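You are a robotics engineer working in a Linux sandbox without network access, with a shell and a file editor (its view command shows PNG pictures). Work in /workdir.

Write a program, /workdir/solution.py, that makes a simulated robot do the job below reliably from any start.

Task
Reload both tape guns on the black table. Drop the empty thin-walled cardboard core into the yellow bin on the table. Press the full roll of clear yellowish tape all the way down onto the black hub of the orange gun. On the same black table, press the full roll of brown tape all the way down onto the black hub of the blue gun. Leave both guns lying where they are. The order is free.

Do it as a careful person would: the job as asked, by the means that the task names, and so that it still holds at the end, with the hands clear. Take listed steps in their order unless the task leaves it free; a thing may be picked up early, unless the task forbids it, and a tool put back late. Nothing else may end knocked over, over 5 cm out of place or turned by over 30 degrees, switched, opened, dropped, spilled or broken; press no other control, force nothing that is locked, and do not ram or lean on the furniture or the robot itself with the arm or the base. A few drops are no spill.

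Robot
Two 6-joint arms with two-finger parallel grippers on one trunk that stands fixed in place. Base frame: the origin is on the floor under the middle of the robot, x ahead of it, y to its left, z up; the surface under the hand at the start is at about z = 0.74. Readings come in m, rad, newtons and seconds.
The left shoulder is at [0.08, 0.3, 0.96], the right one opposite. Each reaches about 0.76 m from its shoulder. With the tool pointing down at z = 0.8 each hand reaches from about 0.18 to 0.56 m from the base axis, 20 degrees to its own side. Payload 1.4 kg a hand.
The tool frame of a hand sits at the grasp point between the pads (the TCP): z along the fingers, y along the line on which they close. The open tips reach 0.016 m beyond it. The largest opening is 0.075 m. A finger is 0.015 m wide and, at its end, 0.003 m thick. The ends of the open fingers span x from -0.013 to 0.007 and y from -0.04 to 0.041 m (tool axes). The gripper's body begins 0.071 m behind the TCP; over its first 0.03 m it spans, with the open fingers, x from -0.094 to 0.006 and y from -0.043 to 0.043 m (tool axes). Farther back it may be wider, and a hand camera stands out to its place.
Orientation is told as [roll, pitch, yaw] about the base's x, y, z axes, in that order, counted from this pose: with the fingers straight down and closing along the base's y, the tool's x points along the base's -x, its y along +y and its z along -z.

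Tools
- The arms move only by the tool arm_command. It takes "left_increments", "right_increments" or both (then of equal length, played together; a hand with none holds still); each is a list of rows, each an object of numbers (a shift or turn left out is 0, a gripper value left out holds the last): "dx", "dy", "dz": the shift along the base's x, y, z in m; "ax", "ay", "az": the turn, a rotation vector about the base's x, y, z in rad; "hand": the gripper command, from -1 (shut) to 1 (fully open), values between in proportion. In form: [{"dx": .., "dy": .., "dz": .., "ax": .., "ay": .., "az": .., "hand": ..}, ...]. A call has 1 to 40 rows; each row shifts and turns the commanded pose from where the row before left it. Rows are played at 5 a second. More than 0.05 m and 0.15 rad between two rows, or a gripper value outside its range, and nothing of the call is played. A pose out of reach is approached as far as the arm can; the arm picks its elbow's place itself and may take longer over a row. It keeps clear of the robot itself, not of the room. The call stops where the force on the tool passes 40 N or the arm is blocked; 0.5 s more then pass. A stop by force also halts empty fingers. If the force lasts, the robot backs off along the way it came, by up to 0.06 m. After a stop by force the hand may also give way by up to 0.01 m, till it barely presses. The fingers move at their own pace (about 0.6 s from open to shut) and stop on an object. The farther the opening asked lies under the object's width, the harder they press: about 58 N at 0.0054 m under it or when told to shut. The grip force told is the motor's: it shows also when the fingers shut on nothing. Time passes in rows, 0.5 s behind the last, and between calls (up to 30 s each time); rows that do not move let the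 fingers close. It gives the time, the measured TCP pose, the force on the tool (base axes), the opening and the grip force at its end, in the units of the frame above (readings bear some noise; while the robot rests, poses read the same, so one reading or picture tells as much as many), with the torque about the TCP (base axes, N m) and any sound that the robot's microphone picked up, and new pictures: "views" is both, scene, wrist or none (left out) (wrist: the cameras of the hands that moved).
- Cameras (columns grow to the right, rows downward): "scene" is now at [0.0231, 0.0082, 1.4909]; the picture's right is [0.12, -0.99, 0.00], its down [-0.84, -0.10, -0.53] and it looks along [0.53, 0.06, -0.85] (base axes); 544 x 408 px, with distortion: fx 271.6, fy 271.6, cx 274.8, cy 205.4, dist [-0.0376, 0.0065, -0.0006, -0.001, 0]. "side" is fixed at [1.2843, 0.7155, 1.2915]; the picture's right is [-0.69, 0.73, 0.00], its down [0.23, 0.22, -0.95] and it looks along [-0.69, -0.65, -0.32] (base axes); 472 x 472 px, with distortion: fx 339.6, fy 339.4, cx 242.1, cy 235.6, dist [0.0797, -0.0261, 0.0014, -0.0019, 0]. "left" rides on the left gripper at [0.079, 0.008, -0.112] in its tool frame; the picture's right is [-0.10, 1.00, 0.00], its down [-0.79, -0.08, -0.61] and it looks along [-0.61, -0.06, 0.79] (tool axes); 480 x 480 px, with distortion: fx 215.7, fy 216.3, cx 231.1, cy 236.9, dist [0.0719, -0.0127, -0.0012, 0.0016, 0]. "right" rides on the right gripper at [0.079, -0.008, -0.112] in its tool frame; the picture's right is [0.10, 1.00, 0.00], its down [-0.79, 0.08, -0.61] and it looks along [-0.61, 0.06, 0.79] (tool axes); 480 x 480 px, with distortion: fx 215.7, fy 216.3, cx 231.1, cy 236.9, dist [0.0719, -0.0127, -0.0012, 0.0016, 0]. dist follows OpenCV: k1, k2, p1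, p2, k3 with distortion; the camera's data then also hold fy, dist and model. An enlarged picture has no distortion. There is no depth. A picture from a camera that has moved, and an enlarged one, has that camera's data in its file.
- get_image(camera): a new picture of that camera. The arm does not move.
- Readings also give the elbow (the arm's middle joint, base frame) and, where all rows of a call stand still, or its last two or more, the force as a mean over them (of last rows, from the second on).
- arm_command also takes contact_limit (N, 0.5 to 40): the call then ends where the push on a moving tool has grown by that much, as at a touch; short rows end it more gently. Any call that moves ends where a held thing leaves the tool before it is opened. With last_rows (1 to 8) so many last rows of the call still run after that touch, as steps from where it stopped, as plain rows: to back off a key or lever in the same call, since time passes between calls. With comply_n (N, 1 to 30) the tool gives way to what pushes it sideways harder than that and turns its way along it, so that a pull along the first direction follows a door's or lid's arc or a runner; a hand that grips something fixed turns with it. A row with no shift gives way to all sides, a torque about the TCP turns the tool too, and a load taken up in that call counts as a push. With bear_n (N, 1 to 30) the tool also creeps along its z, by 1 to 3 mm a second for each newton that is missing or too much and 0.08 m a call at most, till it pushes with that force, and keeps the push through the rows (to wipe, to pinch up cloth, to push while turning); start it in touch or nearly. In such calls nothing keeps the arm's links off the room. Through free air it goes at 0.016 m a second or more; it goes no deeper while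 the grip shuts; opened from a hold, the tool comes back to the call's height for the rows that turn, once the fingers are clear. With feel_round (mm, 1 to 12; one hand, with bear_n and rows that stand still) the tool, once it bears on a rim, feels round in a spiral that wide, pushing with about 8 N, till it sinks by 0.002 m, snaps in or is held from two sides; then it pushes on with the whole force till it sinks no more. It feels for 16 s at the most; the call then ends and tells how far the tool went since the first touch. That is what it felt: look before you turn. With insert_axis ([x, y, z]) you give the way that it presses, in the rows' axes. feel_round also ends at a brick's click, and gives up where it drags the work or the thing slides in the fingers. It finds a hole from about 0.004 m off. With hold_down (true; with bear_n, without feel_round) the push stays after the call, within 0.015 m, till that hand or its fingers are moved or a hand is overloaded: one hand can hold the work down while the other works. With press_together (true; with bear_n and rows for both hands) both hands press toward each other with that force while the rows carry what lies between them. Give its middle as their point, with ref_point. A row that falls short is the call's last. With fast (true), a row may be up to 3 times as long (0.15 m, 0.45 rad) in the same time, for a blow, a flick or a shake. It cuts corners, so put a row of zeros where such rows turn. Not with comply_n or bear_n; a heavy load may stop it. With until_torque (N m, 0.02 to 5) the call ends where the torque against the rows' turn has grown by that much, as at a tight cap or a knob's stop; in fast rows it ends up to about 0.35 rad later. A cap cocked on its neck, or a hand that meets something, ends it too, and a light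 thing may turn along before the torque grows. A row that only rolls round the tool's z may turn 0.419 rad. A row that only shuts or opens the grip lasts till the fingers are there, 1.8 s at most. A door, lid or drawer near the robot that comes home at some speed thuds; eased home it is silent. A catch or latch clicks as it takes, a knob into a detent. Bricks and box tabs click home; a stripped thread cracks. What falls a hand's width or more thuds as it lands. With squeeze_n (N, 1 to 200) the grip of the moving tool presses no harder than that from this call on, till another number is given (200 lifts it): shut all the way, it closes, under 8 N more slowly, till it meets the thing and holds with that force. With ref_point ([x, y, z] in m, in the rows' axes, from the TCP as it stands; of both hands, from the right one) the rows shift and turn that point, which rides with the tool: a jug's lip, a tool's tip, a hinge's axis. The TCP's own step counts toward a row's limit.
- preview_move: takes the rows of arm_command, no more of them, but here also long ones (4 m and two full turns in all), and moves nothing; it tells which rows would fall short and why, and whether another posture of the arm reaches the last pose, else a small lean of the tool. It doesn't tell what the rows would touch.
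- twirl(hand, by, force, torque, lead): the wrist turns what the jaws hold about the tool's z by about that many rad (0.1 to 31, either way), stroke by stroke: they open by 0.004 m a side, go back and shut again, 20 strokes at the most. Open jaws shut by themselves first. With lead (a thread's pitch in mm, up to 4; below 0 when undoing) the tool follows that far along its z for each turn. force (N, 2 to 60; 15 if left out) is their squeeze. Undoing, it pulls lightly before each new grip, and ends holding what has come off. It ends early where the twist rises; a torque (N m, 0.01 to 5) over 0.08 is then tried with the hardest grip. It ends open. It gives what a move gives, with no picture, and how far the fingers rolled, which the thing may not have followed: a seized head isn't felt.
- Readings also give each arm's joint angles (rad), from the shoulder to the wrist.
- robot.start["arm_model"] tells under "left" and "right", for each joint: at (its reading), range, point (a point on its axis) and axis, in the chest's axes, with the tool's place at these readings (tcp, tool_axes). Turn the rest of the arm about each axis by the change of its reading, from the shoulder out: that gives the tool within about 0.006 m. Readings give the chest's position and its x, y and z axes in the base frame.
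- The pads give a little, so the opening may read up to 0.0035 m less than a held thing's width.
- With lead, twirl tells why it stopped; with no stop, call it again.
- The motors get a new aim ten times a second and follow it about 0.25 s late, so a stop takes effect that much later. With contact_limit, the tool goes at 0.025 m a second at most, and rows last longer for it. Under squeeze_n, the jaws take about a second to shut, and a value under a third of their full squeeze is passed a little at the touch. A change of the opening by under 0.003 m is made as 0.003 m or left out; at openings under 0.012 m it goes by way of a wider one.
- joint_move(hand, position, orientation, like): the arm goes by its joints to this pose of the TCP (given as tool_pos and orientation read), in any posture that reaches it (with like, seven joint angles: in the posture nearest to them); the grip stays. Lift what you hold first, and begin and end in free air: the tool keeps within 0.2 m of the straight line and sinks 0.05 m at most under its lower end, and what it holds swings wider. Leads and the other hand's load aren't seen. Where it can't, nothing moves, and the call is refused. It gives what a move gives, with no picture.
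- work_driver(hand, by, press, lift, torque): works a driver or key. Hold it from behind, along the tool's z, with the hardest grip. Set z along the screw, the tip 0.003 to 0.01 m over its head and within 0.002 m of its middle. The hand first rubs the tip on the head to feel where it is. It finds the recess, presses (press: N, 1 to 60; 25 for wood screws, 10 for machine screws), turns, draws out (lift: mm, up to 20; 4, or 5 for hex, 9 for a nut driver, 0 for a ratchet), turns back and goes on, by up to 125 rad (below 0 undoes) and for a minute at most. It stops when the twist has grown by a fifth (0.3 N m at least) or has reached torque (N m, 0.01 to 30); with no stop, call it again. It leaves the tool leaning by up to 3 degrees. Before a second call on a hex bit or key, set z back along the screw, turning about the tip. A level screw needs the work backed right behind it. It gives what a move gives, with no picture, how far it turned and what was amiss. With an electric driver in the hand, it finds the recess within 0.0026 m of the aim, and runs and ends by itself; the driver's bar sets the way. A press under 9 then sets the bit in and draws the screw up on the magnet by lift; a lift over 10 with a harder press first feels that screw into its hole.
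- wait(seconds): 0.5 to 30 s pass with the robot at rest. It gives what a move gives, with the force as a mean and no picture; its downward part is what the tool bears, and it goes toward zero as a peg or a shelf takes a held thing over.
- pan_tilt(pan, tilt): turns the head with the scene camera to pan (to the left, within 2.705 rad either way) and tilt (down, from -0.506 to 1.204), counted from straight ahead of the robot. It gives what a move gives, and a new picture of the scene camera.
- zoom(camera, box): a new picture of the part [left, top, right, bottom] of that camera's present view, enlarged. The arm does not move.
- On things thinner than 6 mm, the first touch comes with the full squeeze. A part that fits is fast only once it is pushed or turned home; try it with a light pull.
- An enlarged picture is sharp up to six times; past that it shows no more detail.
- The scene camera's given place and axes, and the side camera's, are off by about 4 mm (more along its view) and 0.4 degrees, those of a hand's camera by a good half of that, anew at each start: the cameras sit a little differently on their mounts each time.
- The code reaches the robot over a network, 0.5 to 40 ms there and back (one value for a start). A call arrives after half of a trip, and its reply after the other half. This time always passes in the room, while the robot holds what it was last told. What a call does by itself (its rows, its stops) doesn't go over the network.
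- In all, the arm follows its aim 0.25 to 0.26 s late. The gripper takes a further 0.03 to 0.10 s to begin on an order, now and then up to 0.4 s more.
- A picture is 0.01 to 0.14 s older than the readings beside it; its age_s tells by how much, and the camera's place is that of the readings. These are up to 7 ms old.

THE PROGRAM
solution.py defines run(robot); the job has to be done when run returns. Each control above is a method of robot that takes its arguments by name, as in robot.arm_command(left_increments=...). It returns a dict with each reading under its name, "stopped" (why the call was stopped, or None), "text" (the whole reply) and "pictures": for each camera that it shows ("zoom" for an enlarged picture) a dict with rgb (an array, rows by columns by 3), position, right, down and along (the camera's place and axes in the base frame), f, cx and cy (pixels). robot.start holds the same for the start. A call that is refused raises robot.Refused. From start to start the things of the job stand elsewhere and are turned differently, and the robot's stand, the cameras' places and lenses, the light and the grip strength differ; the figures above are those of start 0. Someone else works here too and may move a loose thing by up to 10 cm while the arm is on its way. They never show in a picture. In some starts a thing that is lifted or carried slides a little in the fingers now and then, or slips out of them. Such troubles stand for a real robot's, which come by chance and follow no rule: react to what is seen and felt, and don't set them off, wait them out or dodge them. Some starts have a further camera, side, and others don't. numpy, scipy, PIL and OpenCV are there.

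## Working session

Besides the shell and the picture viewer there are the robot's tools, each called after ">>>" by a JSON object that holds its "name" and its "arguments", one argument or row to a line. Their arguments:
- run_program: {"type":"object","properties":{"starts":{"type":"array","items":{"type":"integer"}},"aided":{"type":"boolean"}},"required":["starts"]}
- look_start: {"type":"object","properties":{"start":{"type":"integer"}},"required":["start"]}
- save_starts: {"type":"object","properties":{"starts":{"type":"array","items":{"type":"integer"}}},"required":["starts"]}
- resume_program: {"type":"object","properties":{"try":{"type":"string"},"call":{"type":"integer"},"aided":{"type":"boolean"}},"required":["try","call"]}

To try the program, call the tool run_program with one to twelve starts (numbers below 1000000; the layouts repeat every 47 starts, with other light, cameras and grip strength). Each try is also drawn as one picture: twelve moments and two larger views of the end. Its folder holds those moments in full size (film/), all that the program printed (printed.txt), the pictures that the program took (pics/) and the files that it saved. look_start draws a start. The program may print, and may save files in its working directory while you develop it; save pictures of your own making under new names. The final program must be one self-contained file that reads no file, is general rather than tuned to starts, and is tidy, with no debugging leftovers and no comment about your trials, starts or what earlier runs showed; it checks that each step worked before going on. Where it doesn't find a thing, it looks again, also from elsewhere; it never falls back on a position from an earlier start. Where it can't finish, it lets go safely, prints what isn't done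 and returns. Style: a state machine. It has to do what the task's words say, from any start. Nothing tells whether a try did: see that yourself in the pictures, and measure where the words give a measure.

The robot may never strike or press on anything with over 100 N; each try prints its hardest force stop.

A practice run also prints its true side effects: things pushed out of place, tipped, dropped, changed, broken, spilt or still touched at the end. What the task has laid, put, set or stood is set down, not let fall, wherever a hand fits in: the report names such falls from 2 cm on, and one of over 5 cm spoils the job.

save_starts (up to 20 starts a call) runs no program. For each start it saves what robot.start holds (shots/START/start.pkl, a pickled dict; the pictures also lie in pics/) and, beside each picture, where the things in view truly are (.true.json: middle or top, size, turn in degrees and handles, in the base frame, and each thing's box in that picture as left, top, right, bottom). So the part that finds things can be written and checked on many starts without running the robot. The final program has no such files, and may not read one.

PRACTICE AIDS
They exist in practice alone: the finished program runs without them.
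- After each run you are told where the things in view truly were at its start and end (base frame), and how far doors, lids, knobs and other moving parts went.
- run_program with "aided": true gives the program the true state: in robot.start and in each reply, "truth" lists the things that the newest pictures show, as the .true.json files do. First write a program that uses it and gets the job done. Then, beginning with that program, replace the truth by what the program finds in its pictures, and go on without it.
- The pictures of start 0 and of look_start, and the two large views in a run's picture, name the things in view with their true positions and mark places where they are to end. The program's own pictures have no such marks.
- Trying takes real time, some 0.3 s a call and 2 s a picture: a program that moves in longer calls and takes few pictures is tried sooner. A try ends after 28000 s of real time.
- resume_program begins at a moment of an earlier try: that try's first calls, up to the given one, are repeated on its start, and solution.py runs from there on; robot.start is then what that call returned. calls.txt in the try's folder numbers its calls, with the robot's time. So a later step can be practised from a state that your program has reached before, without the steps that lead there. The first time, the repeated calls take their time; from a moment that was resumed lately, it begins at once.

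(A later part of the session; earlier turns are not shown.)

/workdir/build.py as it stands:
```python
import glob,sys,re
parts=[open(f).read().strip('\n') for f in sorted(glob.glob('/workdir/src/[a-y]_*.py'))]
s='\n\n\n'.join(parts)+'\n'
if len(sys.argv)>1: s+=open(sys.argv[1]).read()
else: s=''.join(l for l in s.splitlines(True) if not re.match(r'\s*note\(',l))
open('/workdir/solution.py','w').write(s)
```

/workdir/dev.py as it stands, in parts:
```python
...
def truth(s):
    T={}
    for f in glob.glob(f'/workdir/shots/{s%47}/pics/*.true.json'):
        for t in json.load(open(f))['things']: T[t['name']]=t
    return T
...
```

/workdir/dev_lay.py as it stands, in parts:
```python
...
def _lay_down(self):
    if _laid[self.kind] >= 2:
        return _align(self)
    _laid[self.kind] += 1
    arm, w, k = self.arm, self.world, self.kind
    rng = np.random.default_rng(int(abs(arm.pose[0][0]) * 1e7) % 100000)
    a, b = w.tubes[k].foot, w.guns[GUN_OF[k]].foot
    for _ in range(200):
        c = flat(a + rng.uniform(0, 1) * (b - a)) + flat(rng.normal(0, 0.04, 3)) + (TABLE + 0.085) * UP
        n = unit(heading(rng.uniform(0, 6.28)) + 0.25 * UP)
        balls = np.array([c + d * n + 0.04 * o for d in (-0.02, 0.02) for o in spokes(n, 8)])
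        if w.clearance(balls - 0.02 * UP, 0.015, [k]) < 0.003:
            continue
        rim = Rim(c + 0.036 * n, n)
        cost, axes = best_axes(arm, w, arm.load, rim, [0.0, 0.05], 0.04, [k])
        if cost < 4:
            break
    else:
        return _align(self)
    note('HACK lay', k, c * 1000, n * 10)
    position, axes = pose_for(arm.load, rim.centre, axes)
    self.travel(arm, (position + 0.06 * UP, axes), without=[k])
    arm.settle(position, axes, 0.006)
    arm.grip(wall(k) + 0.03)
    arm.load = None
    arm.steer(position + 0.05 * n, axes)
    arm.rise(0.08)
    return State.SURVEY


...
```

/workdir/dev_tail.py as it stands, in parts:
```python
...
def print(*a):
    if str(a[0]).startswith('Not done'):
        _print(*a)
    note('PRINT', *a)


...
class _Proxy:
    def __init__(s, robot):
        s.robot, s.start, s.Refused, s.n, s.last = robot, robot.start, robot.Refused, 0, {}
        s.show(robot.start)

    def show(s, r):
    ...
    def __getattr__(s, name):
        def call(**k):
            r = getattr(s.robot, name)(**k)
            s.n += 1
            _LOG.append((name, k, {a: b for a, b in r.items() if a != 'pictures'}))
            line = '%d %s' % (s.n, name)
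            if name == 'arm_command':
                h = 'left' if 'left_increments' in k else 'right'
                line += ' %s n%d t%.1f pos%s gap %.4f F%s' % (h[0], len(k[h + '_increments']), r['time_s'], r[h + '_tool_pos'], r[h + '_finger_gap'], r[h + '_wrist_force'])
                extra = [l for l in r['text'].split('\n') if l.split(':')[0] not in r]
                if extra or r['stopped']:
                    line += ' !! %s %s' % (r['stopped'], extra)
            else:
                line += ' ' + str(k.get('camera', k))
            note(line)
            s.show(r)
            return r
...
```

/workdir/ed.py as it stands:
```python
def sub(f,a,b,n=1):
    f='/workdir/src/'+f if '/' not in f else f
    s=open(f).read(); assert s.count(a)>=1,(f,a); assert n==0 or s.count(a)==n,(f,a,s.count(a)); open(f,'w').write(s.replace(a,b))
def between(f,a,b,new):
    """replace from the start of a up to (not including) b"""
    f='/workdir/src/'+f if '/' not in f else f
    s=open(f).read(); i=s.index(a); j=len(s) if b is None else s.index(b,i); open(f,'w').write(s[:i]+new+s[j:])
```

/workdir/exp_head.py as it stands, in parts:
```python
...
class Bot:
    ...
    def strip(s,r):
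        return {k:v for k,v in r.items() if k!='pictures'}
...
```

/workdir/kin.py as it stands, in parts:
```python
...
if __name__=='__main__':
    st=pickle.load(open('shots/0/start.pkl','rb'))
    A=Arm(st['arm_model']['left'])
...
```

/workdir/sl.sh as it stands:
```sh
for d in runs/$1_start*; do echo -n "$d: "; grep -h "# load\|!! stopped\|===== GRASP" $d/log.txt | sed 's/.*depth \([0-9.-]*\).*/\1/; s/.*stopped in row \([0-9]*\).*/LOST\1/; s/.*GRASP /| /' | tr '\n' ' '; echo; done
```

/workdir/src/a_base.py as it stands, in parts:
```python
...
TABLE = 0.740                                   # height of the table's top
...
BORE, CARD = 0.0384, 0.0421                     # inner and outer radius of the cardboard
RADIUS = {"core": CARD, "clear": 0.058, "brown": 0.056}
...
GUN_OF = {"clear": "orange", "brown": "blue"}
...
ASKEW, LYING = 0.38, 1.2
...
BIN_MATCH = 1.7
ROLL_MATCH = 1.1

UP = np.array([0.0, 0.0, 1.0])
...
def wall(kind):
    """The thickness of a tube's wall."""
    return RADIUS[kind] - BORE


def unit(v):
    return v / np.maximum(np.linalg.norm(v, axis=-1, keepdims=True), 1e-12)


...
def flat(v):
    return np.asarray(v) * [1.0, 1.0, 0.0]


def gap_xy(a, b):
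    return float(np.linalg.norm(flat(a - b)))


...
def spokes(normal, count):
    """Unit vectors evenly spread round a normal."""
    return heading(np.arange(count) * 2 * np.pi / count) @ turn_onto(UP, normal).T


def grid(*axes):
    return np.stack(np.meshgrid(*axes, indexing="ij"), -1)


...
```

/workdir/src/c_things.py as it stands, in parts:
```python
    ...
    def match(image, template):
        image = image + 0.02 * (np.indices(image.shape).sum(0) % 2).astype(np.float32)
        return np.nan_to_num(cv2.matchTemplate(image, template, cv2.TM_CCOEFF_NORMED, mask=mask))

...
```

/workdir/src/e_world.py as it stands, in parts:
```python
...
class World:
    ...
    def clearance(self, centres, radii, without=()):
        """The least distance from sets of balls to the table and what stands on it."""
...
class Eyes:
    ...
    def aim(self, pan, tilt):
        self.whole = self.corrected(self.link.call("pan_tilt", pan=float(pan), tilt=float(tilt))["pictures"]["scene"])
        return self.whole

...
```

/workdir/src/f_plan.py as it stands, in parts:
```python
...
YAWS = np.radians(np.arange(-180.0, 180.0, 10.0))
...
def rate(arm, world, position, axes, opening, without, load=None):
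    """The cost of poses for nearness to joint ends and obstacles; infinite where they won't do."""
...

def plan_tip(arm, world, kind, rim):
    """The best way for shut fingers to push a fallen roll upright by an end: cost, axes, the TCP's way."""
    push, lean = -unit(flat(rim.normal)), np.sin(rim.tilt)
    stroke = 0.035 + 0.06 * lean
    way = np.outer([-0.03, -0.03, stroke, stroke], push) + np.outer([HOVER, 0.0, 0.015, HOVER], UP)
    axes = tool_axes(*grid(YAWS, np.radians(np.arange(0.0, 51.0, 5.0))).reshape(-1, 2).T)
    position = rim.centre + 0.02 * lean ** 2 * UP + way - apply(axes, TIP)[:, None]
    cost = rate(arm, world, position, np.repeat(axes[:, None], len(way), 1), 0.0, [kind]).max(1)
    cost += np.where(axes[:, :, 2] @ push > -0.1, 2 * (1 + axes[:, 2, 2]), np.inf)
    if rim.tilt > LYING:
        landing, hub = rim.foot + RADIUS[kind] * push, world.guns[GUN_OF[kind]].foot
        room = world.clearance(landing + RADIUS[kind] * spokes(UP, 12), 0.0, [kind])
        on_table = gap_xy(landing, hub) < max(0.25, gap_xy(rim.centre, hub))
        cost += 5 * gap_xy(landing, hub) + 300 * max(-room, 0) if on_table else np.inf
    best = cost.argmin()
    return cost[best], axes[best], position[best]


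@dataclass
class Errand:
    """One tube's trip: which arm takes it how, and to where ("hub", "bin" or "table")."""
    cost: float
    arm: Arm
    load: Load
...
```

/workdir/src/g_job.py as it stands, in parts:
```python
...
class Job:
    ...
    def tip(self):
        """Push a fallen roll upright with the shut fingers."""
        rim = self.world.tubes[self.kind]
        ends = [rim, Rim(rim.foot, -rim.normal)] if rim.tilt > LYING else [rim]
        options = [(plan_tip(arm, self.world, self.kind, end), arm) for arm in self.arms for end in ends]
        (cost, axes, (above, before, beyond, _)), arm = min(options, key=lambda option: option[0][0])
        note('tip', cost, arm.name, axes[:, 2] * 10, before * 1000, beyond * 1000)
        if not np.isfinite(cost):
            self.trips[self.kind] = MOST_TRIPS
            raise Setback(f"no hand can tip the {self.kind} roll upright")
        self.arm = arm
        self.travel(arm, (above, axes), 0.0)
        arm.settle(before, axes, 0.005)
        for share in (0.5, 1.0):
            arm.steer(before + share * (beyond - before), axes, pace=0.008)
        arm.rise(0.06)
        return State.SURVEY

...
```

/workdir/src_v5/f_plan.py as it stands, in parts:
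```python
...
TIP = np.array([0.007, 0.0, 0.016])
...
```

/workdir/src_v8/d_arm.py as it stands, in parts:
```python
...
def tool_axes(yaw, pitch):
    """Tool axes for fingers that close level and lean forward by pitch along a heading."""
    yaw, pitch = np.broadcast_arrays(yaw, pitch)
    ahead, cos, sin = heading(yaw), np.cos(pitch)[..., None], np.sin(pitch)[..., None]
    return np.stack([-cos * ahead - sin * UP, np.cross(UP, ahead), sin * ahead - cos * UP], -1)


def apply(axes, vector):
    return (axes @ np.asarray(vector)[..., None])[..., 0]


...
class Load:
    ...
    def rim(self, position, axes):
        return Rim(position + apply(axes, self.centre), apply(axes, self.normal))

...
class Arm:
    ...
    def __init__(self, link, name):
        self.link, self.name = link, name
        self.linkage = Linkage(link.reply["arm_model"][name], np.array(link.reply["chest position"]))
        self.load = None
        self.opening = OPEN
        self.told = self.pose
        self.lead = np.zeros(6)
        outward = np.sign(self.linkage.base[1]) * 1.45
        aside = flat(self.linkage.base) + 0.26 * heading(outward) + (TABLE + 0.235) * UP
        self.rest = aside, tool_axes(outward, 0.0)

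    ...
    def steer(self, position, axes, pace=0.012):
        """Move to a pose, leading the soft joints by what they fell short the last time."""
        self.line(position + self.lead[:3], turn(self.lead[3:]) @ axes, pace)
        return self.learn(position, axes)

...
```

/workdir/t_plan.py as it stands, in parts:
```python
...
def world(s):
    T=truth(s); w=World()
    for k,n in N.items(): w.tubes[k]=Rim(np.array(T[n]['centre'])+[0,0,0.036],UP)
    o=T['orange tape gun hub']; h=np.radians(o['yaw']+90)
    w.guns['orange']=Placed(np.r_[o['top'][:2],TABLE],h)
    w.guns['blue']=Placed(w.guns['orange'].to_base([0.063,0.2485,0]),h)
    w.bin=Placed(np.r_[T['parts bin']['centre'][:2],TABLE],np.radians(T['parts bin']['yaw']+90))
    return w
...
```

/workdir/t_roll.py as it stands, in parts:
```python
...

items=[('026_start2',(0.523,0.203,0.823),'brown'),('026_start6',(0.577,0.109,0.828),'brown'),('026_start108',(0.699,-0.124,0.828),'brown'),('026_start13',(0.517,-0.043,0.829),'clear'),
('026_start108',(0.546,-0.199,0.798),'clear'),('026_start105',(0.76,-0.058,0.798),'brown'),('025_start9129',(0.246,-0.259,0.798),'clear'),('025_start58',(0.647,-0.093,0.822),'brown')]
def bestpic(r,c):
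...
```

```bash
cd /workdir && for s in 0 21; do echo "--- $s"; grep -E "HACK|fallen|tip |SETBACK|TRUE|errand|world" runs/027_start$s/log.txt | sed 's/^ *# *//' | awk '/HACK/{f=1} f' | grep -v "^world" | cut -c1-170 | awk '!/^fallen/ || $NF>0.9' | head -42; done
```

```text
--- 0
HACK lay clear [ 345.6 -112.1  825. ] [-9.7  0.7  2.4]
TRUE clear [0.331, -0.122, 0.861] t71 yNone
TRUE clear [0.34, -0.115, 0.819] t74 yNone
TRUE clear [0.335, -0.115, 0.807] t70 yNone
TRUE clear [0.293, -0.111, 0.824] t71 yNone
TRUE clear [0.292, -0.111, 0.832] t70 yNone
TRUE clear [0.293, -0.11, 0.844] t71 yNone
TRUE clear [0.292, -0.112, 0.898] t71 yNone
TRUE clear [0.432, -0.388, 0.776] t0 yNone
errand clear right pitch 25 side 1 yaw -20 cost 0.935 hub None
TRUE clear [0.433, -0.389, 0.776] t0 yNone
TRUE clear [0.432, -0.389, 0.776] t0 yNone
TRUE clear [0.415, -0.385, 0.783] t4 yNone
TRUE clear [0.432, -0.392, 0.82] t1 yNone
HACK lay clear [ 487.9 -232.8  825. ] [-1.3 -9.6  2.4]
TRUE clear [0.487, -0.243, 0.863] t72 yNone
TRUE clear [0.488, -0.237, 0.822] t76 yNone
TRUE clear [0.497, -0.247, 0.805] t77 yNone
TRUE clear [0.49, -0.267, 0.807] t70 yNone
TRUE clear [0.49, -0.266, 0.807] t68 yNone
TRUE clear [0.494, -0.271, 0.807] t70 yNone
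TRUE clear [0.498, -0.305, 0.798] t90 yNone
fallen clear [ 510. -315.  800.] [ 502.9 -303.3  797.6] 89.68 1.72
errand brown left pitch 25 side -1 yaw 70 cost 0.421 hub None
TRUE brown [0.294, 0.392, 0.776] t0 yNone
TRUE brown [0.285, 0.388, 0.778] t2 yNone
TRUE brown [0.286, 0.388, 0.792] t2 yNone
TRUE brown [0.293, 0.391, 0.821] t0 yNone
HACK lay brown [360.8 353.1 825. ] [-5.3  8.1  2.4]
TRUE brown [0.361, 0.348, 0.868] t72 yNone
TRUE brown [0.369, 0.35, 0.826] t77 yNone
TRUE brown [0.373, 0.36, 0.803] t80 yNone
TRUE brown [0.351, 0.38, 0.805] t75 yNone
TRUE brown [0.361, 0.385, 0.8] t84 yNone
TRUE brown [0.367, 0.376, 0.798] t90 yNone
fallen clear [ 510. -315.  800.] [ 502.8 -303.3  797.7] 89.919 1.728
fallen brown [385. 390. 800.] [373.3 379.4 798.1] 89.696 1.408
tip 1.308 right [ 1.7  0.  -9.8] [ 504.9 -369.3  834.8] [ 508.8 -244.4  849.8]
TRUE clear [0.499, -0.264, 0.798] t90 yNone
TRUE clear [0.501, -0.204, 0.798] t90 yNone
fallen clear [ 510. -210.  800.] [ 504.2 -200.9  800.1] 89.821 1.637
fallen brown [385. 390. 800.] [373.5 379.7 797.6] 89.603 1.405
--- 21
HACK lay clear [ 472.7 -220.3  825. ] [-8.3  4.9  2.4]
TRUE clear [0.568, -0.277, 0.776] t0 yNone
errand clear right pitch 25 side 1 yaw 0 cost 1.265 hub None
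TRUE clear [0.567, -0.277, 0.776] t0 yNone
TRUE clear [0.555, -0.277, 0.78] t4 yNone
TRUE clear [0.567, -0.28, 0.815] t1 yNone
HACK lay clear [ 504.1 -209.9  825. ] [-6.7  7.   2.4]
TRUE clear [0.492, -0.206, 0.872] t72 yNone
TRUE clear [0.497, -0.207, 0.831] t75 yNone
TRUE clear [0.49, -0.203, 0.815] t66 yNone
TRUE clear [0.463, -0.172, 0.822] t70 yNone
TRUE clear [0.462, -0.171, 0.833] t68 yNone
TRUE clear [0.461, -0.172, 0.842] t68 yNone
TRUE clear [0.46, -0.173, 0.898] t69 yNone
TRUE clear [0.286, -0.45, 0.036] t180 yNone
fallen clear [ 660. -265.  800.] [ 552.  -220.5  918.6] 42.303 1.066
fallen clear [ 660. -265.  800.] [ 569.5 -236.2  904.9] 45.72 1.047
errand brown left pitch 20 side -1 yaw -10 cost 0.491 hub None
TRUE brown [0.263, 0.409, 0.777] t1 yNone
TRUE brown [0.26, 0.41, 0.794] t1 yNone
TRUE brown [0.264, 0.414, 0.824] t0 yNone
HACK lay brown [375.1 315.9 825. ] [-1.3 -9.6  2.4]
TRUE brown [0.38, 0.31, 0.874] t73 yNone
TRUE brown [0.388, 0.315, 0.834] t77 yNone
TRUE brown [0.387, 0.314, 0.817] t69 yNone
TRUE brown [0.391, 0.265, 0.828] t63 yNone
TRUE brown [0.383, 0.267, 0.831] t61 yNone
TRUE brown [0.386, 0.265, 0.845] t61 yNone
TRUE brown [0.388, 0.263, 0.906] t61 yNone
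TRUE brown [0.201, 0.565, 0.776] t0 yNone
errand brown left pitch 20 side -1 yaw 60 cost 0.244 hub None
TRUE brown [0.2, 0.564, 0.777] t1 yNone
TRUE brown [0.199, 0.561, 0.777] t1 yNone
TRUE brown [0.196, 0.552, 0.79] t3 yNone
TRUE brown [0.199, 0.564, 0.824] t1 yNone
HACK lay brown [388.8 394.1 825. ] [-1.9 -9.5  2.4]
TRUE brown [0.389, 0.384, 0.87] t72 yNone
TRUE brown [0.4, 0.389, 0.83] t76 yNone
TRUE brown [0.399, 0.386, 0.814] t71 yNone
TRUE brown [0.382, 0.344, 0.822] t72 yNone
TRUE brown [0.382, 0.344, 0.825] t72 yNone
TRUE brown [0.381, 0.343, 0.842] t70 yNone
```

```bash
cd /workdir && cat > /tmp/e.py <<'E'
import sys; sys.path.insert(0,'/workdir')
from ed import sub, between
sub('a_base.py','ROLL_MATCH = 1.1','ROLL_MATCH = 1.2')
between('f_plan.py','def plan_tip','@dataclass\nclass Errand','''def plan_tip(arm, world, kind, rim):
    """The best way for shut fingers to push a fallen roll upright by an end: cost, axes, the TCP's way.

    The way rises as the end does, since a level push would only slide the roll along.
    """
    push, lean = -unit(flat(rim.normal)), np.sin(rim.tilt)
    ahead = np.array([-0.025, -0.025, 0.0, 0.03, 0.09]) * lean
    above = np.array([0.09, 0.01, 0.01, 0.034, 0.042]) * lean
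    axes = tool_axes(*grid(YAWS, np.radians(np.arange(0.0, 51.0, 5.0))).reshape(-1, 2).T)
    position = rim.centre + np.outer(ahead, push) + np.outer(above, UP) - apply(axes, TIP)[:, None]
    cost = rate(arm, world, position, np.repeat(axes[:, None], len(ahead), 1), 0.0, [kind]).max(1)
    hook = axes[:, :, 2] @ push
    cost += np.where(hook > -0.1, 3 * abs(hook - 0.55), np.inf)
    if rim.tilt > LYING:
        landing, hub = rim.foot + RADIUS[kind] * push, world.guns[GUN_OF[kind]].foot
        room = world.clearance(landing + BORE * spokes(UP, 12), 0.0, [kind])
        on_table = gap_xy(landing, hub) < max(0.3, gap_xy(rim.centre, hub))
        cost += 5 * gap_xy(landing, hub) + 100 * max(0.04 - room, 0) if on_table and room > 0 else np.inf
    best = cost.argmin()
    return cost[best], axes[best], position[best]


''')
sub('g_job.py','(cost, axes, (above, before, beyond, _)), arm','(cost, axes, (above, before, *stroke)), arm')
sub('g_job.py','beyond * 1000','stroke[-1] * 1000')
sub('g_job.py','''        for share in (0.5, 1.0):
            arm.steer(before + share * (beyond - before), axes, pace=0.008)
''','''        for position in stroke:
            arm.steer(position, axes, pace=0.008)
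''')
sub('/workdir/dev_lay.py','(TABLE + 0.085) * UP','(TABLE + 0.066) * UP')
sub('/workdir/dev_lay.py','+ 0.25 * UP)','+ 0.05 * UP)')
sub('/workdir/dev_lay.py','balls - 0.02 * UP','balls')
sub('/workdir/dev_lay.py','wall(k) + 0.03)','wall(k) + 0.035)')
sub('/workdir/dev_lay.py','position + 0.05 * n','position + 0.07 * n')
sub('/workdir/dev_lay.py','[0.0, 0.05], 0.04','[0.0, 0.07], 0.055')
E
python3 /tmp/e.py && python3 build.py dev_lay.py && python3 -c "import solution"
cat > tl.sh <<'E'
for d in runs/$1_start*; do echo "--- $d"; grep -E "HACK|fallen|# tip |SETBACK|TRUE|errand|=====" $d/log.txt | sed 's/^ *# *//' | awk '/^=====/{st=$2; next} /HACK/{f=1} !f{next} /^TRUE/{if(st=="TIP"||$0~/hub/)print; next} /^fallen/{if($NF>0.95)print; next} {print}' | cut -c1-150 | uniq; done
E
```

```text
(no output)
```

>>> {"name": "run_program", "arguments": {
  "starts": [0,3],
  "aided": true
}}

```text
start 0: the program ran to its end; ended at 280 s after 284 calls; force stops 0; side effects: stock roll is still touched; picture: runs/028_start0/film.png
truly, at the start (base frame, m): empty tape core middle [0.326, -0.071, 0.776], turned 119.0 degrees; parts bin middle [0.828, -0.247, 0.802], turned 33.0 degrees; clear tape roll middle [0.357, -0.237, 0.776], turned -28.0 degrees; orange tape gun hub top [0.447, 0.022, 0.746], turned -90.0 degrees; brown tape stock roll middle [0.294, 0.394, 0.776], turned 152.0 degrees; blue tape gun hub top [0.51, 0.27, 0.747], turned -90.0 degrees; blue gun brake knob middle [0.51, 0.27, 0.823], turned to 0.0 degrees (shut 0.0, open 180.0); blue gun hub middle [0.51, 0.27, 0.777], turned to -0.1 degrees (shut 0.0, open 360.0); blue gun hub spring middle [0.528, 0.301, 0.778], slid to -0.0 (shut 0.0, open 0.004); blue gun wiper middle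 [0.509, 0.152, 0.782], turned to -0.0 degrees (shut -20.0, open 50.0); orange gun wiper middle [0.446, -0.096, 0.782], turned to 0.0 degrees (shut -20.0, open 50.0); blue gun roller middle [0.574, 0.172, 0.782], turned to 1.9 degrees (shut 0.0, open 360.0); blue gun tape guide middle [0.601, 0.19, 0.786], turned to -0.2 degrees (shut 0.0, open 38.0); blue tape gun middle [0.6, 0.232, 0.782], turned -90.0 degrees; orange gun roller middle [0.511, -0.076, 0.782], turned to -0.0 degrees (shut 0.0, open 360.0); orange gun hub spring middle [0.465, 0.053, 0.778], slid to -0.0 (shut 0.0, open 0.004)
truly, at the end (base frame, m): empty tape core middle [0.868, -0.262, 0.78], turned 120.0 degrees; parts bin middle [0.828, -0.247, 0.802], turned 33.0 degrees; clear tape roll middle [0.417, -0.259, 0.798], turned 164.0 degrees; orange tape gun hub top [0.447, 0.022, 0.746], turned -90.0 degrees; brown tape stock roll middle [0.357, 0.352, 0.891], turned 17.0 degrees; blue tape gun hub top [0.51, 0.27, 0.747], turned -90.0 degrees; blue gun brake knob middle [0.51, 0.27, 0.823], turned to 0.0 degrees (shut 0.0, open 180.0); blue gun hub middle [0.51, 0.27, 0.777], turned to -0.1 degrees (shut 0.0, open 360.0); blue gun hub spring middle [0.528, 0.301, 0.778], slid to -0.0 (shut 0.0, open 0.004); blue gun wiper middle [0.509, 0.152, 0.782], turned to -0.0 degrees (shut -20.0, open 50.0); blue gun roller middle [0.574, 0.172, 0.782], turned to 1.9 degrees (shut 0.0, open 360.0); blue tape gun middle [0.6, 0.232, 0.782], turned -90.0 degrees; blue gun tape guide middle [0.601, 0.19, 0.786], turned to -0.2 degrees (shut 0.0, open 38.0); orange gun hub spring middle [0.465, 0.053, 0.778], slid to -0.0 (shut 0.0, open 0.004); orange gun brake knob middle [0.447, 0.022, 0.823], turned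 to 0.0 degrees (shut 0.0, open 180.0); orange gun hub middle [0.447, 0.021, 0.777], turned to -0.0 degrees (shut 0.0, open 360.0)
truly, parts that move: blue gun brake knob turns from 0 (shut) to 180 (open) degrees: 0 at the start, 0 to 0 on the way, 0 at the end; blue gun hub turns from 0 (shut) to 360 (open) degrees: -0.1 at the start, -0.1 to -0.1 on the way, -0.1 at the end; blue gun hub spring slides from 0 (shut) to 4 (open) mm: -0 at the start, -0 to -0 on the way, -0 at the end; blue gun wiper turns from -20 (shut) to 50 (open) degrees: -0 at the start, -0 to -0 on the way, -0 at the end; orange gun wiper turns from -20 (shut) to 50 (open) degrees: 0 at the start, 0 to 0 on the way, 0 at the end; blue gun roller turns from 0 (shut) to 360 (open) degrees: 1.9 at the start, 1.9 to 1.9 on the way, 1.9 at the end; blue gun tape guide turns from 0 (shut) to 38 (open) degrees: -0.2 at the start, -0.2 to -0.2 on the way, -0.2 at the end; orange gun roller turns from 0 (shut) to 360 (open) degrees: -0 at the start, -0 to -0 on the way, -0 at the end
Not done: the clear roll is not pressed home on the orange gun.
Not done: the brown roll is not pressed home on the blue gun.

start 3: the program ran to its end; ended at 572 s after 472 calls; force stops 0; side effects: new roll on the floor; picture: runs/028_start3/film.png
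truly, at the start (base frame, m): empty tape core middle [0.32, 0.013, 0.776], turned 47.0 degrees; parts bin middle [0.779, -0.337, 0.802], turned -86.0 degrees; clear tape roll middle [0.529, -0.219, 0.776], turned 118.0 degrees; orange tape gun hub top [0.447, 0.022, 0.746], turned -90.0 degrees; brown tape stock roll middle [0.284, 0.388, 0.776], turned 168.0 degrees; blue tape gun hub top [0.51, 0.27, 0.747], turned -90.0 degrees; blue gun brake knob middle [0.51, 0.27, 0.823], turned to 0.0 degrees (shut 0.0, open 180.0); fifth clear tape length middle [0.482, -0.252, 0.776], turned to -0.0 degrees (shut 0.0, open 140.0); fourth clear tape length middle [0.473, -0.232, 0.776], turned to 0.0 degrees (shut 0.0, open 140.0); sixth clear tape length middle [0.497, -0.267, 0.776], turned to 0.0 degrees (shut 0.0, open 140.0); blue gun hub middle [0.51, 0.27, 0.777], turned to -0.1 degrees (shut 0.0, open 360.0); third clear tape length middle [0.472, -0.211, 0.776], turned to 0.0 degrees (shut 0.0, open 140.0); seventh clear tape length middle [0.517, -0.275, 0.776], turned to 0.0 degrees (shut 0.0, open 140.0); blue gun hub spring middle [0.528, 0.301, 0.778], slid to -0.0 (shut 0.0, open 0.004); second clear tape length middle [0.479, -0.19, 0.776], turned to -0.0 degrees (shut 0.0, open 140.0); first clear tape length middle [0.493, -0.174, 0.776], turned to -0.0 degrees (shut 0.0, open 140.0)
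truly, at the end (base frame, m): empty tape core middle [0.799, -0.337, 0.78], turned 10.0 degrees; parts bin middle [0.779, -0.337, 0.802], turned -85.0 degrees; clear tape roll middle [-0.063, -1.47, 0.061], turned 12.0 degrees; orange tape gun hub top [0.447, 0.022, 0.746], turned -90.0 degrees; brown tape stock roll middle [0.508, 0.268, 0.782], turned 134.0 degrees; blue tape gun hub top [0.507, 0.267, 0.746], turned -88.0 degrees
truly, parts that move: blue gun brake knob turns from 0 (shut) to 180 (open) degrees: 0 at the start, 0 to 0 on the way, 0 at the end; fifth clear tape length turns from 0 (shut) to 140 (open) degrees: -0 at the start, -0.1 to -0 on the way, -0 at the end; fourth clear tape length turns from 0 (shut) to 140 (open) degrees: 0 at the start, -0.1 to 0 on the way, 0 at the end; sixth clear tape length turns from 0 (shut) to 140 (open) degrees: 0 at the start, -0.1 to 0 on the way, -0 at the end; blue gun hub turns from 0 (shut) to 360 (open) degrees: -0.1 at the start, -3.3 to -0.1 on the way, -0.7 at the end; third clear tape length turns from 0 (shut) to 140 (open) degrees: 0 at the start, -0.1 to 0 on the way, -0 at the end; seventh clear tape length turns from 0 (shut) to 140 (open) degrees: 0 at the start, 0 to 0 on the way, -0 at the end; blue gun hub spring slides from 0 (shut) to 4 (open) mm: -0 at the start, -0 to 1.4 on the way, 1.3 at the end
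Not done: the clear roll is not pressed home on the orange gun.
```

```bash
cd /workdir && sh tl.sh 028 | head -110
```

```text
--- runs/028_start0
HACK lay clear [ 403.4 -241.3  806. ] [ -0.5 -10.    0.5]
fallen clear [ 425. -265.  800.] [ 420.4 -255.3  801.6] 89.41 1.588
errand brown left pitch 25 side -1 yaw 70 cost 0.423 hub None
HACK lay brown [367.9 319.8 806. ] [-1.8  9.8  0.5]
fallen clear [ 425. -265.  800.] [ 420.2 -255.1  801.7] 89.421 1.588
errand brown left pitch 25 side -1 yaw 20 cost 0.164 hub None
SETBACK the brown tube isn't where it was
fallen clear [ 425. -265.  800.] [ 420.6 -255.6  801.1] 89.569 1.592
errand brown left pitch 20 side -1 yaw 10 cost 0.24 hub None
HACK lay brown [383.6 294.7 806. ] [-2.3  9.7  0.5]
SETBACK the left arm stopped: out of reach
--- runs/028_start3
HACK lay clear [ 508.9 -268.2  806. ] [-7.5  6.6  0.5]
errand brown left pitch 20 side -1 yaw -20 cost 0.467 hub None
HACK lay brown [416.3 321.8 806. ] [-6.1  7.9  0.5]
errand brown left pitch 25 side -1 yaw -30 cost 0.545 hub None
HACK lay brown [452.1 373.8 806. ] [-7.8  6.3  0.5]
errand brown left pitch 25 side -1 yaw -30 cost 0.508 hub None
TRUE brown [0.51, 0.271, 0.836] t0 yNone | Bhub [0.51, 0.27, 0.746] tNone y-90.0
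TRUE brown [0.511, 0.27, 0.813] t0 yNone | Bhub [0.51, 0.269, 0.746] tNone y-90.0
TRUE brown [0.507, 0.271, 0.792] t0 yNone | Bhub [0.507, 0.27, 0.746] tNone y-90.0
TRUE brown [0.508, 0.268, 0.782] t0 yNone | Bhub [0.507, 0.267, 0.746] tNone y-88.0
```

```bash
cd /workdir && python3 - <<'E'
import pickle,re,glob
st=pickle.load(open('shots/0/start.pkl','rb'))
import numpy as np
def plain(x):
    if isinstance(x,dict): return {k:plain(v) for k,v in x.items()}
    if isinstance(x,(list,tuple,np.ndarray)): return [plain(v) for v in x]
    return float(x) if isinstance(x,(float,np.floating)) else x
t=open('dev_tail.py').read().replace("        s.show(robot.start)\n","        s.start = dict(s.start)\n        s.start.setdefault('arm_model', %r)\n        s.show(robot.start)\n"%plain(st['arm_model']))
open('dev_resume.py','w').write(t)
for r in ['027_start0','027_start3','027_start13','026_start2','026_start6','026_start108','026_start13','026_start105','025_start9129','025_start58']:
    n=0; out=[]; state=None; truth={}
    for l in open(f'runs/{r}/log.txt'):
        l=l.strip()[2:].strip()
        m=re.match(r'(\d+) (\w+)',l)
        if m:
            if state=='SURVEY' and m[2]=='pan_tilt': out.append([n,None]); state='S2'
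            elif state=='S2' and out[-1][1] is None: out[-1][1]={k:v for k,v in truth.items() if not re.search(r't(0|1|180|179) ',v+' ')}
            if m[2]=='arm_command': n=int(m[1])
        if l.startswith('====='): state=l.split()[1]
        if l.startswith('TRUE'):
            for p in l[5:].split(' | '):
                if p.split()[0] in('clear','brown'): truth[p.split()[0]]=p.split(' y')[0][6:]
    print(r,[(n,t) for n,t in out if t][:3])
E
python3 build.py dev_resume.py; head -3 runs/027_start0/calls.txt
```

```text
027_start0 [(87, {'clear': '[0.498, -0.305, 0.798] t90'}), (147, {'clear': '[0.498, -0.305, 0.798] t90', 'brown': '[0.367, 0.376, 0.798] t90'}), (197, {'clear': '[0.501, -0.204, 0.798] t90', 'brown': '[0.367, 0.376, 0.798] t90'})]
027_start3 [(89, {'clear': '[0.387, -0.023, 0.78] t4'}), (215, {'brown': '[0.377, 0.492, 0.798] t90'}), (262, {'brown': '[0.423, 0.428, 0.796] t90'})]
027_start13 [(242, {'brown': '[0.337, 0.353, 0.798] t90'}), (289, {'brown': '[0.4, 0.284, 0.796] t90'}), (336, {'brown': '[0.412, 0.186, 0.796] t90'})]
026_start2 [(133, {'brown': '[0.523, 0.203, 0.823] t50'})]
026_start6 [(223, {'brown': '[0.58, 0.1, 0.827] t35'}), (294, {'brown': '[0.58, 0.101, 0.827] t35'}), (326, {'brown': '[0.576, 0.106, 0.827] t35'})]
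026_start108 [(143, {'clear': '[0.546, -0.199, 0.798] t90'}), (214, {'clear': '[0.546, -0.199, 0.798] t90', 'brown': '[0.699, -0.124, 0.828] t37'})]
026_start13 [(73, {'clear': '[0.517, -0.043, 0.829] t35'}), (168, {'clear': '[0.517, -0.043, 0.829] t35'}), (235, {'clear': '[0.517, -0.043, 0.829] t35'})]
026_start105 [(170, {'brown': '[0.76, -0.058, 0.798] t90'})]
025_start9129 [(79, {'clear': '[0.246, -0.259, 0.798] t90'}), (147, {'clear': '[0.246, -0.259, 0.798] t90'}), (222, {'clear': '[0.246, -0.259, 0.798] t90'})]
025_start58 [(227, {'brown': '[0.647, -0.093, 0.822] t13'})]
1 4.4 s arm_command
2 8.7 s arm_command
3 9.8 s pan_tilt
```

>>> {"name": "resume_program", "arguments": {
  "try": "027_start0",
  "call": 147,
  "aided": true
}}

```text
start 0: the program ran to its end; ended at 773 s after 725 calls; force stops 1, the hardest at 40 N; side effects: none; picture: runs/029_start0/film.png
truly, at the start (base frame, m): empty tape core middle [0.326, -0.071, 0.776], turned 119.0 degrees; parts bin middle [0.828, -0.247, 0.802], turned 33.0 degrees; clear tape roll middle [0.357, -0.237, 0.776], turned -28.0 degrees; orange tape gun hub top [0.447, 0.022, 0.746], turned -90.0 degrees; brown tape stock roll middle [0.294, 0.394, 0.776], turned 152.0 degrees; blue tape gun hub top [0.51, 0.27, 0.747], turned -90.0 degrees; blue gun brake knob middle [0.51, 0.27, 0.823], turned to 0.0 degrees (shut 0.0, open 180.0); blue gun hub middle [0.51, 0.27, 0.777], turned to -0.1 degrees (shut 0.0, open 360.0); blue gun hub spring middle [0.528, 0.301, 0.778], slid to -0.0 (shut 0.0, open 0.004); blue gun wiper middle [0.509, 0.152, 0.782], turned to -0.0 degrees (shut -20.0, open 50.0); orange gun wiper middle [0.446, -0.096, 0.782], turned to 0.0 degrees (shut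 -20.0, open 50.0); blue gun roller middle [0.574, 0.172, 0.782], turned to 1.9 degrees (shut 0.0, open 360.0); blue gun tape guide middle [0.601, 0.19, 0.786], turned to -0.2 degrees (shut 0.0, open 38.0); blue tape gun middle [0.6, 0.232, 0.782], turned -90.0 degrees; orange gun roller middle [0.511, -0.076, 0.782], turned to -0.0 degrees (shut 0.0, open 360.0); orange gun hub spring middle [0.465, 0.053, 0.778], slid to -0.0 (shut 0.0, open 0.004)
truly, at the end (base frame, m): empty tape core middle [0.847, -0.314, 0.78], turned 131.0 degrees; parts bin middle [0.828, -0.247, 0.802], turned 33.0 degrees; clear tape roll middle [0.493, -0.207, 0.798], turned 20.0 degrees; orange tape gun hub top [0.447, 0.022, 0.746], turned -90.0 degrees; brown tape stock roll middle [0.583, 0.519, 0.796], turned -70.0 degrees; blue tape gun hub top [0.51, 0.27, 0.747], turned -90.0 degrees
truly, parts that move: blue gun brake knob turns from 0 (shut) to 180 (open) degrees: 0 at the start, 0 to 0 on the way, 0 at the end; blue gun hub turns from 0 (shut) to 360 (open) degrees: -0.1 at the start, -0.1 to -0.1 on the way, -0.1 at the end; blue gun hub spring slides from 0 (shut) to 4 (open) mm: -0 at the start, -0 to -0 on the way, -0 at the end; blue gun wiper turns from -20 (shut) to 50 (open) degrees: -0 at the start, -0 to -0 on the way, -0 at the end; orange gun wiper turns from -20 (shut) to 50 (open) degrees: 0 at the start, 0 to 0 on the way, 0 at the end; blue gun roller turns from 0 (shut) to 360 (open) degrees: 1.9 at the start, 1.9 to 1.9 on the way, 1.9 at the end; blue gun tape guide turns from 0 (shut) to 38 (open) degrees: -0.2 at the start, -0.2 to -0.2 on the way, -0.2 at the end; orange gun roller turns from 0 (shut) to 360 (open) degrees: -0 at the start, -0 to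 -0 on the way, -0 at the end
Not done: the clear roll is not pressed home on the orange gun.
Not done: the brown roll is not pressed home on the blue gun.
```

```bash
cd /workdir && sed -i 's/\/HACK\/{f=1} !f{next} //' tl.sh && ls runs | tail -2 && sh tl.sh 029 | head -80
```

```text
028_start3
029_start0
--- runs/029_start0
TRUE core [0.847, -0.314, 0.78] t0 yNone | bin [0.828, -0.247, 0.802] t0 y33.0 | clear [0.498, -0.305, 0.798] t90 yNone | Ohub [0.447, 0.022, 0.746] t
fallen clear [ 510. -315.  800.] [ 504.5 -302.2  794.6] 89.991 1.726
fallen brown [385. 390. 800.] [375.1 380.3 795.2] 89.839 1.315
tip 1.696 right [ 4.5  5.4 -7.1] [ 498.6 -368.   820.9] [ 502.  -253.1  852.9]
TRUE clear [0.5, -0.296, 0.798] t90 yNone
TRUE clear [0.498, -0.265, 0.798] t90 yNone
TRUE clear [0.493, -0.208, 0.798] t90 yNone
TRUE clear [0.492, -0.207, 0.798] t90 yNone
TRUE clear [0.493, -0.207, 0.798] t90 yNone
fallen clear [ 510. -215.  800.] [ 498.2 -206.1  798.4] 49.276 1.284
fallen brown [385. 390. 800.] [374.7 379.9 796. ] 89.771 1.343
errand clear right pitch 30 side 1 yaw -62 cost 1.488 hub None
SETBACK the clear tube isn't where it was
fallen clear [ 510. -215.  800.] [ 495.5 -205.1  802.1] 49.83 1.276
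fallen brown [385. 390. 800.] [374.4 379.6 796.6] 89.716 1.316
errand clear right pitch 25 side 1 yaw -62 cost 1.478 hub None
SETBACK the clear tube isn't where it was
fallen clear [ 510. -215.  800.] [ 498.5 -206.2  798.2] 49.073 1.281
fallen brown [385. 390. 800.] [375.3 380.7 795. ] 89.696 1.337
errand clear right pitch 30 side 1 yaw -62 cost 1.489 hub None
SETBACK the clear tube isn't where it was
fallen clear [ 510. -215.  800.] [ 498.4 -206.2  798.4] 49.041 1.281
fallen brown [385. 390. 800.] [376.1 381.7 793.5] 89.718 1.31
errand clear right pitch 30 side 1 yaw -62 cost 1.487 hub None
SETBACK the clear tube isn't where it was
fallen clear [ 510. -215.  800.] [ 498.2 -206.1  798.3] 49.136 1.279
fallen brown [385. 390. 800.] [375.  380.4 795.1] 89.641 1.334
errand clear right pitch 30 side 1 yaw -62 cost 1.487 hub None
SETBACK the clear tube isn't where it was
fallen clear [ 510. -215.  800.] [ 497.8 -206.   798.9] 49.329 1.281
fallen brown [385. 390. 800.] [375.6 381.3 794.3] 89.609 1.325
errand clear right pitch 30 side 1 yaw -62 cost 1.488 hub None
SETBACK the clear tube isn't where it was
fallen clear [ 510. -215.  800.] [ 499.2 -203.6  795.4] 89.921 1.748
fallen brown [385. 390. 800.] [375.5 380.9 794.5] 89.724 1.323
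tip inf left [ -0.  -0. -10.] [ 512.9 -261.   821.5] [ 473.9 -152.8  853.5]
SETBACK no hand can tip the clear roll upright
fallen clear [ 510. -215.  800.] [ 497.2 -205.8  799.7] 49.248 1.283
fallen brown [385. 390. 800.] [374.9 380.1 795.8] 89.797 1.338
tip 2.727 left [-0.9  4.9 -8.7] [431.2 353.9 823. ] [325.7 399.7 855. ]
TRUE brown [0.364, 0.382, 0.796] t90 yNone
TRUE brown [0.337, 0.393, 0.796] t90 yNone
TRUE brown [0.285, 0.404, 0.796] t90 yNone
TRUE brown [0.283, 0.405, 0.797] t91 yNone
TRUE brown [0.283, 0.405, 0.796] t90 yNone
fallen clear [ 510. -215.  800.] [ 497.3 -205.8  799.8] 49.135 1.278
fallen brown [300. 415. 800.] [291.7 409.8 791.2] 89.445 1.453
tip 1.99 left [ 3.4  0.  -9.4] [231.9 407.5 818.2] [346.8 411.9 850.2]
TRUE brown [0.289, 0.405, 0.796] t90 yNone
SETBACK the left arm stopped: stopped in row 7 (left hand): the force on the tool passed its limit at 40 N (the readings are from after the stop); the
fallen clear [ 510. -215.  800.] [ 498.7 -206.2  798.2] 49.131 1.274
fallen brown [310. 415. 800.] [297.8 409.7 791.9] 89.974 1.447
tip 1.832 left [ 4.4 -3.7 -8.2] [234.2 410.8 819.1] [349.2 413.  851.1]
TRUE brown [0.292, 0.405, 0.796] t90 yNone
TRUE brown [0.314, 0.407, 0.796] t90 yNone
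TRUE brown [0.336, 0.411, 0.799] t84 yNone
TRUE brown [0.384, 0.418, 0.801] t80 yNone
TRUE brown [0.383, 0.418, 0.801] t81 yNone
TRUE brown [0.382, 0.417, 0.8] t82 yNone
TRUE brown [0.378, 0.415, 0.798] t90 yNone
fallen clear [ 510. -215.  800.] [ 498.7 -206.4  797.8] 49.016 1.276
fallen brown [405. 440. 800.] [389.2 422.2 789.7] 87.746 1.323
tip 1.229 left [ 4.7  1.7 -8.7] [335.8 389.2 818.5] [433.1 450.2 850.5]
TRUE brown [0.385, 0.418, 0.796] t90 yNone
TRUE brown [0.406, 0.429, 0.796] t90 yNone
TRUE brown [0.425, 0.439, 0.798] t87 yNone
TRUE brown [0.479, 0.472, 0.796] t90 yNone
fallen clear [ 510. -215.  800.] [ 494.8 -202.2  801.4] 89.343 1.726
fallen brown [515. 500. 800.] [491.4 480.2 788.7] 89.531 1.399
tip 1.521 left [ 5.4  2.  -8.2] [434.6 449.8 815.6] [535.6 504.9 847.6]
TRUE brown [0.523, 0.49, 0.796] t90 yNone
TRUE brown [0.527, 0.492, 0.796] t90 yNone
TRUE brown [0.583, 0.519, 0.796] t90 yNone
fallen clear [ 510. -215.  800.] [ 498.7 -206.3  797.9] 49.155 1.278
fallen brown [625. 545. 800.] [594.9 526.1 791.1] 89.617 1.478
tip inf left [ -0.  -0. -10.] [645.2 546.9 817.4] [537.1 507.7 849.4]
SETBACK no hand can tip the brown roll upright
fallen clear [ 510. -215.  800.] [ 496.3 -205.4  801. ] 49.7 1.274
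fallen brown [625. 545. 800.] [593.9 524.9 792.2] 89.595 1.49
```

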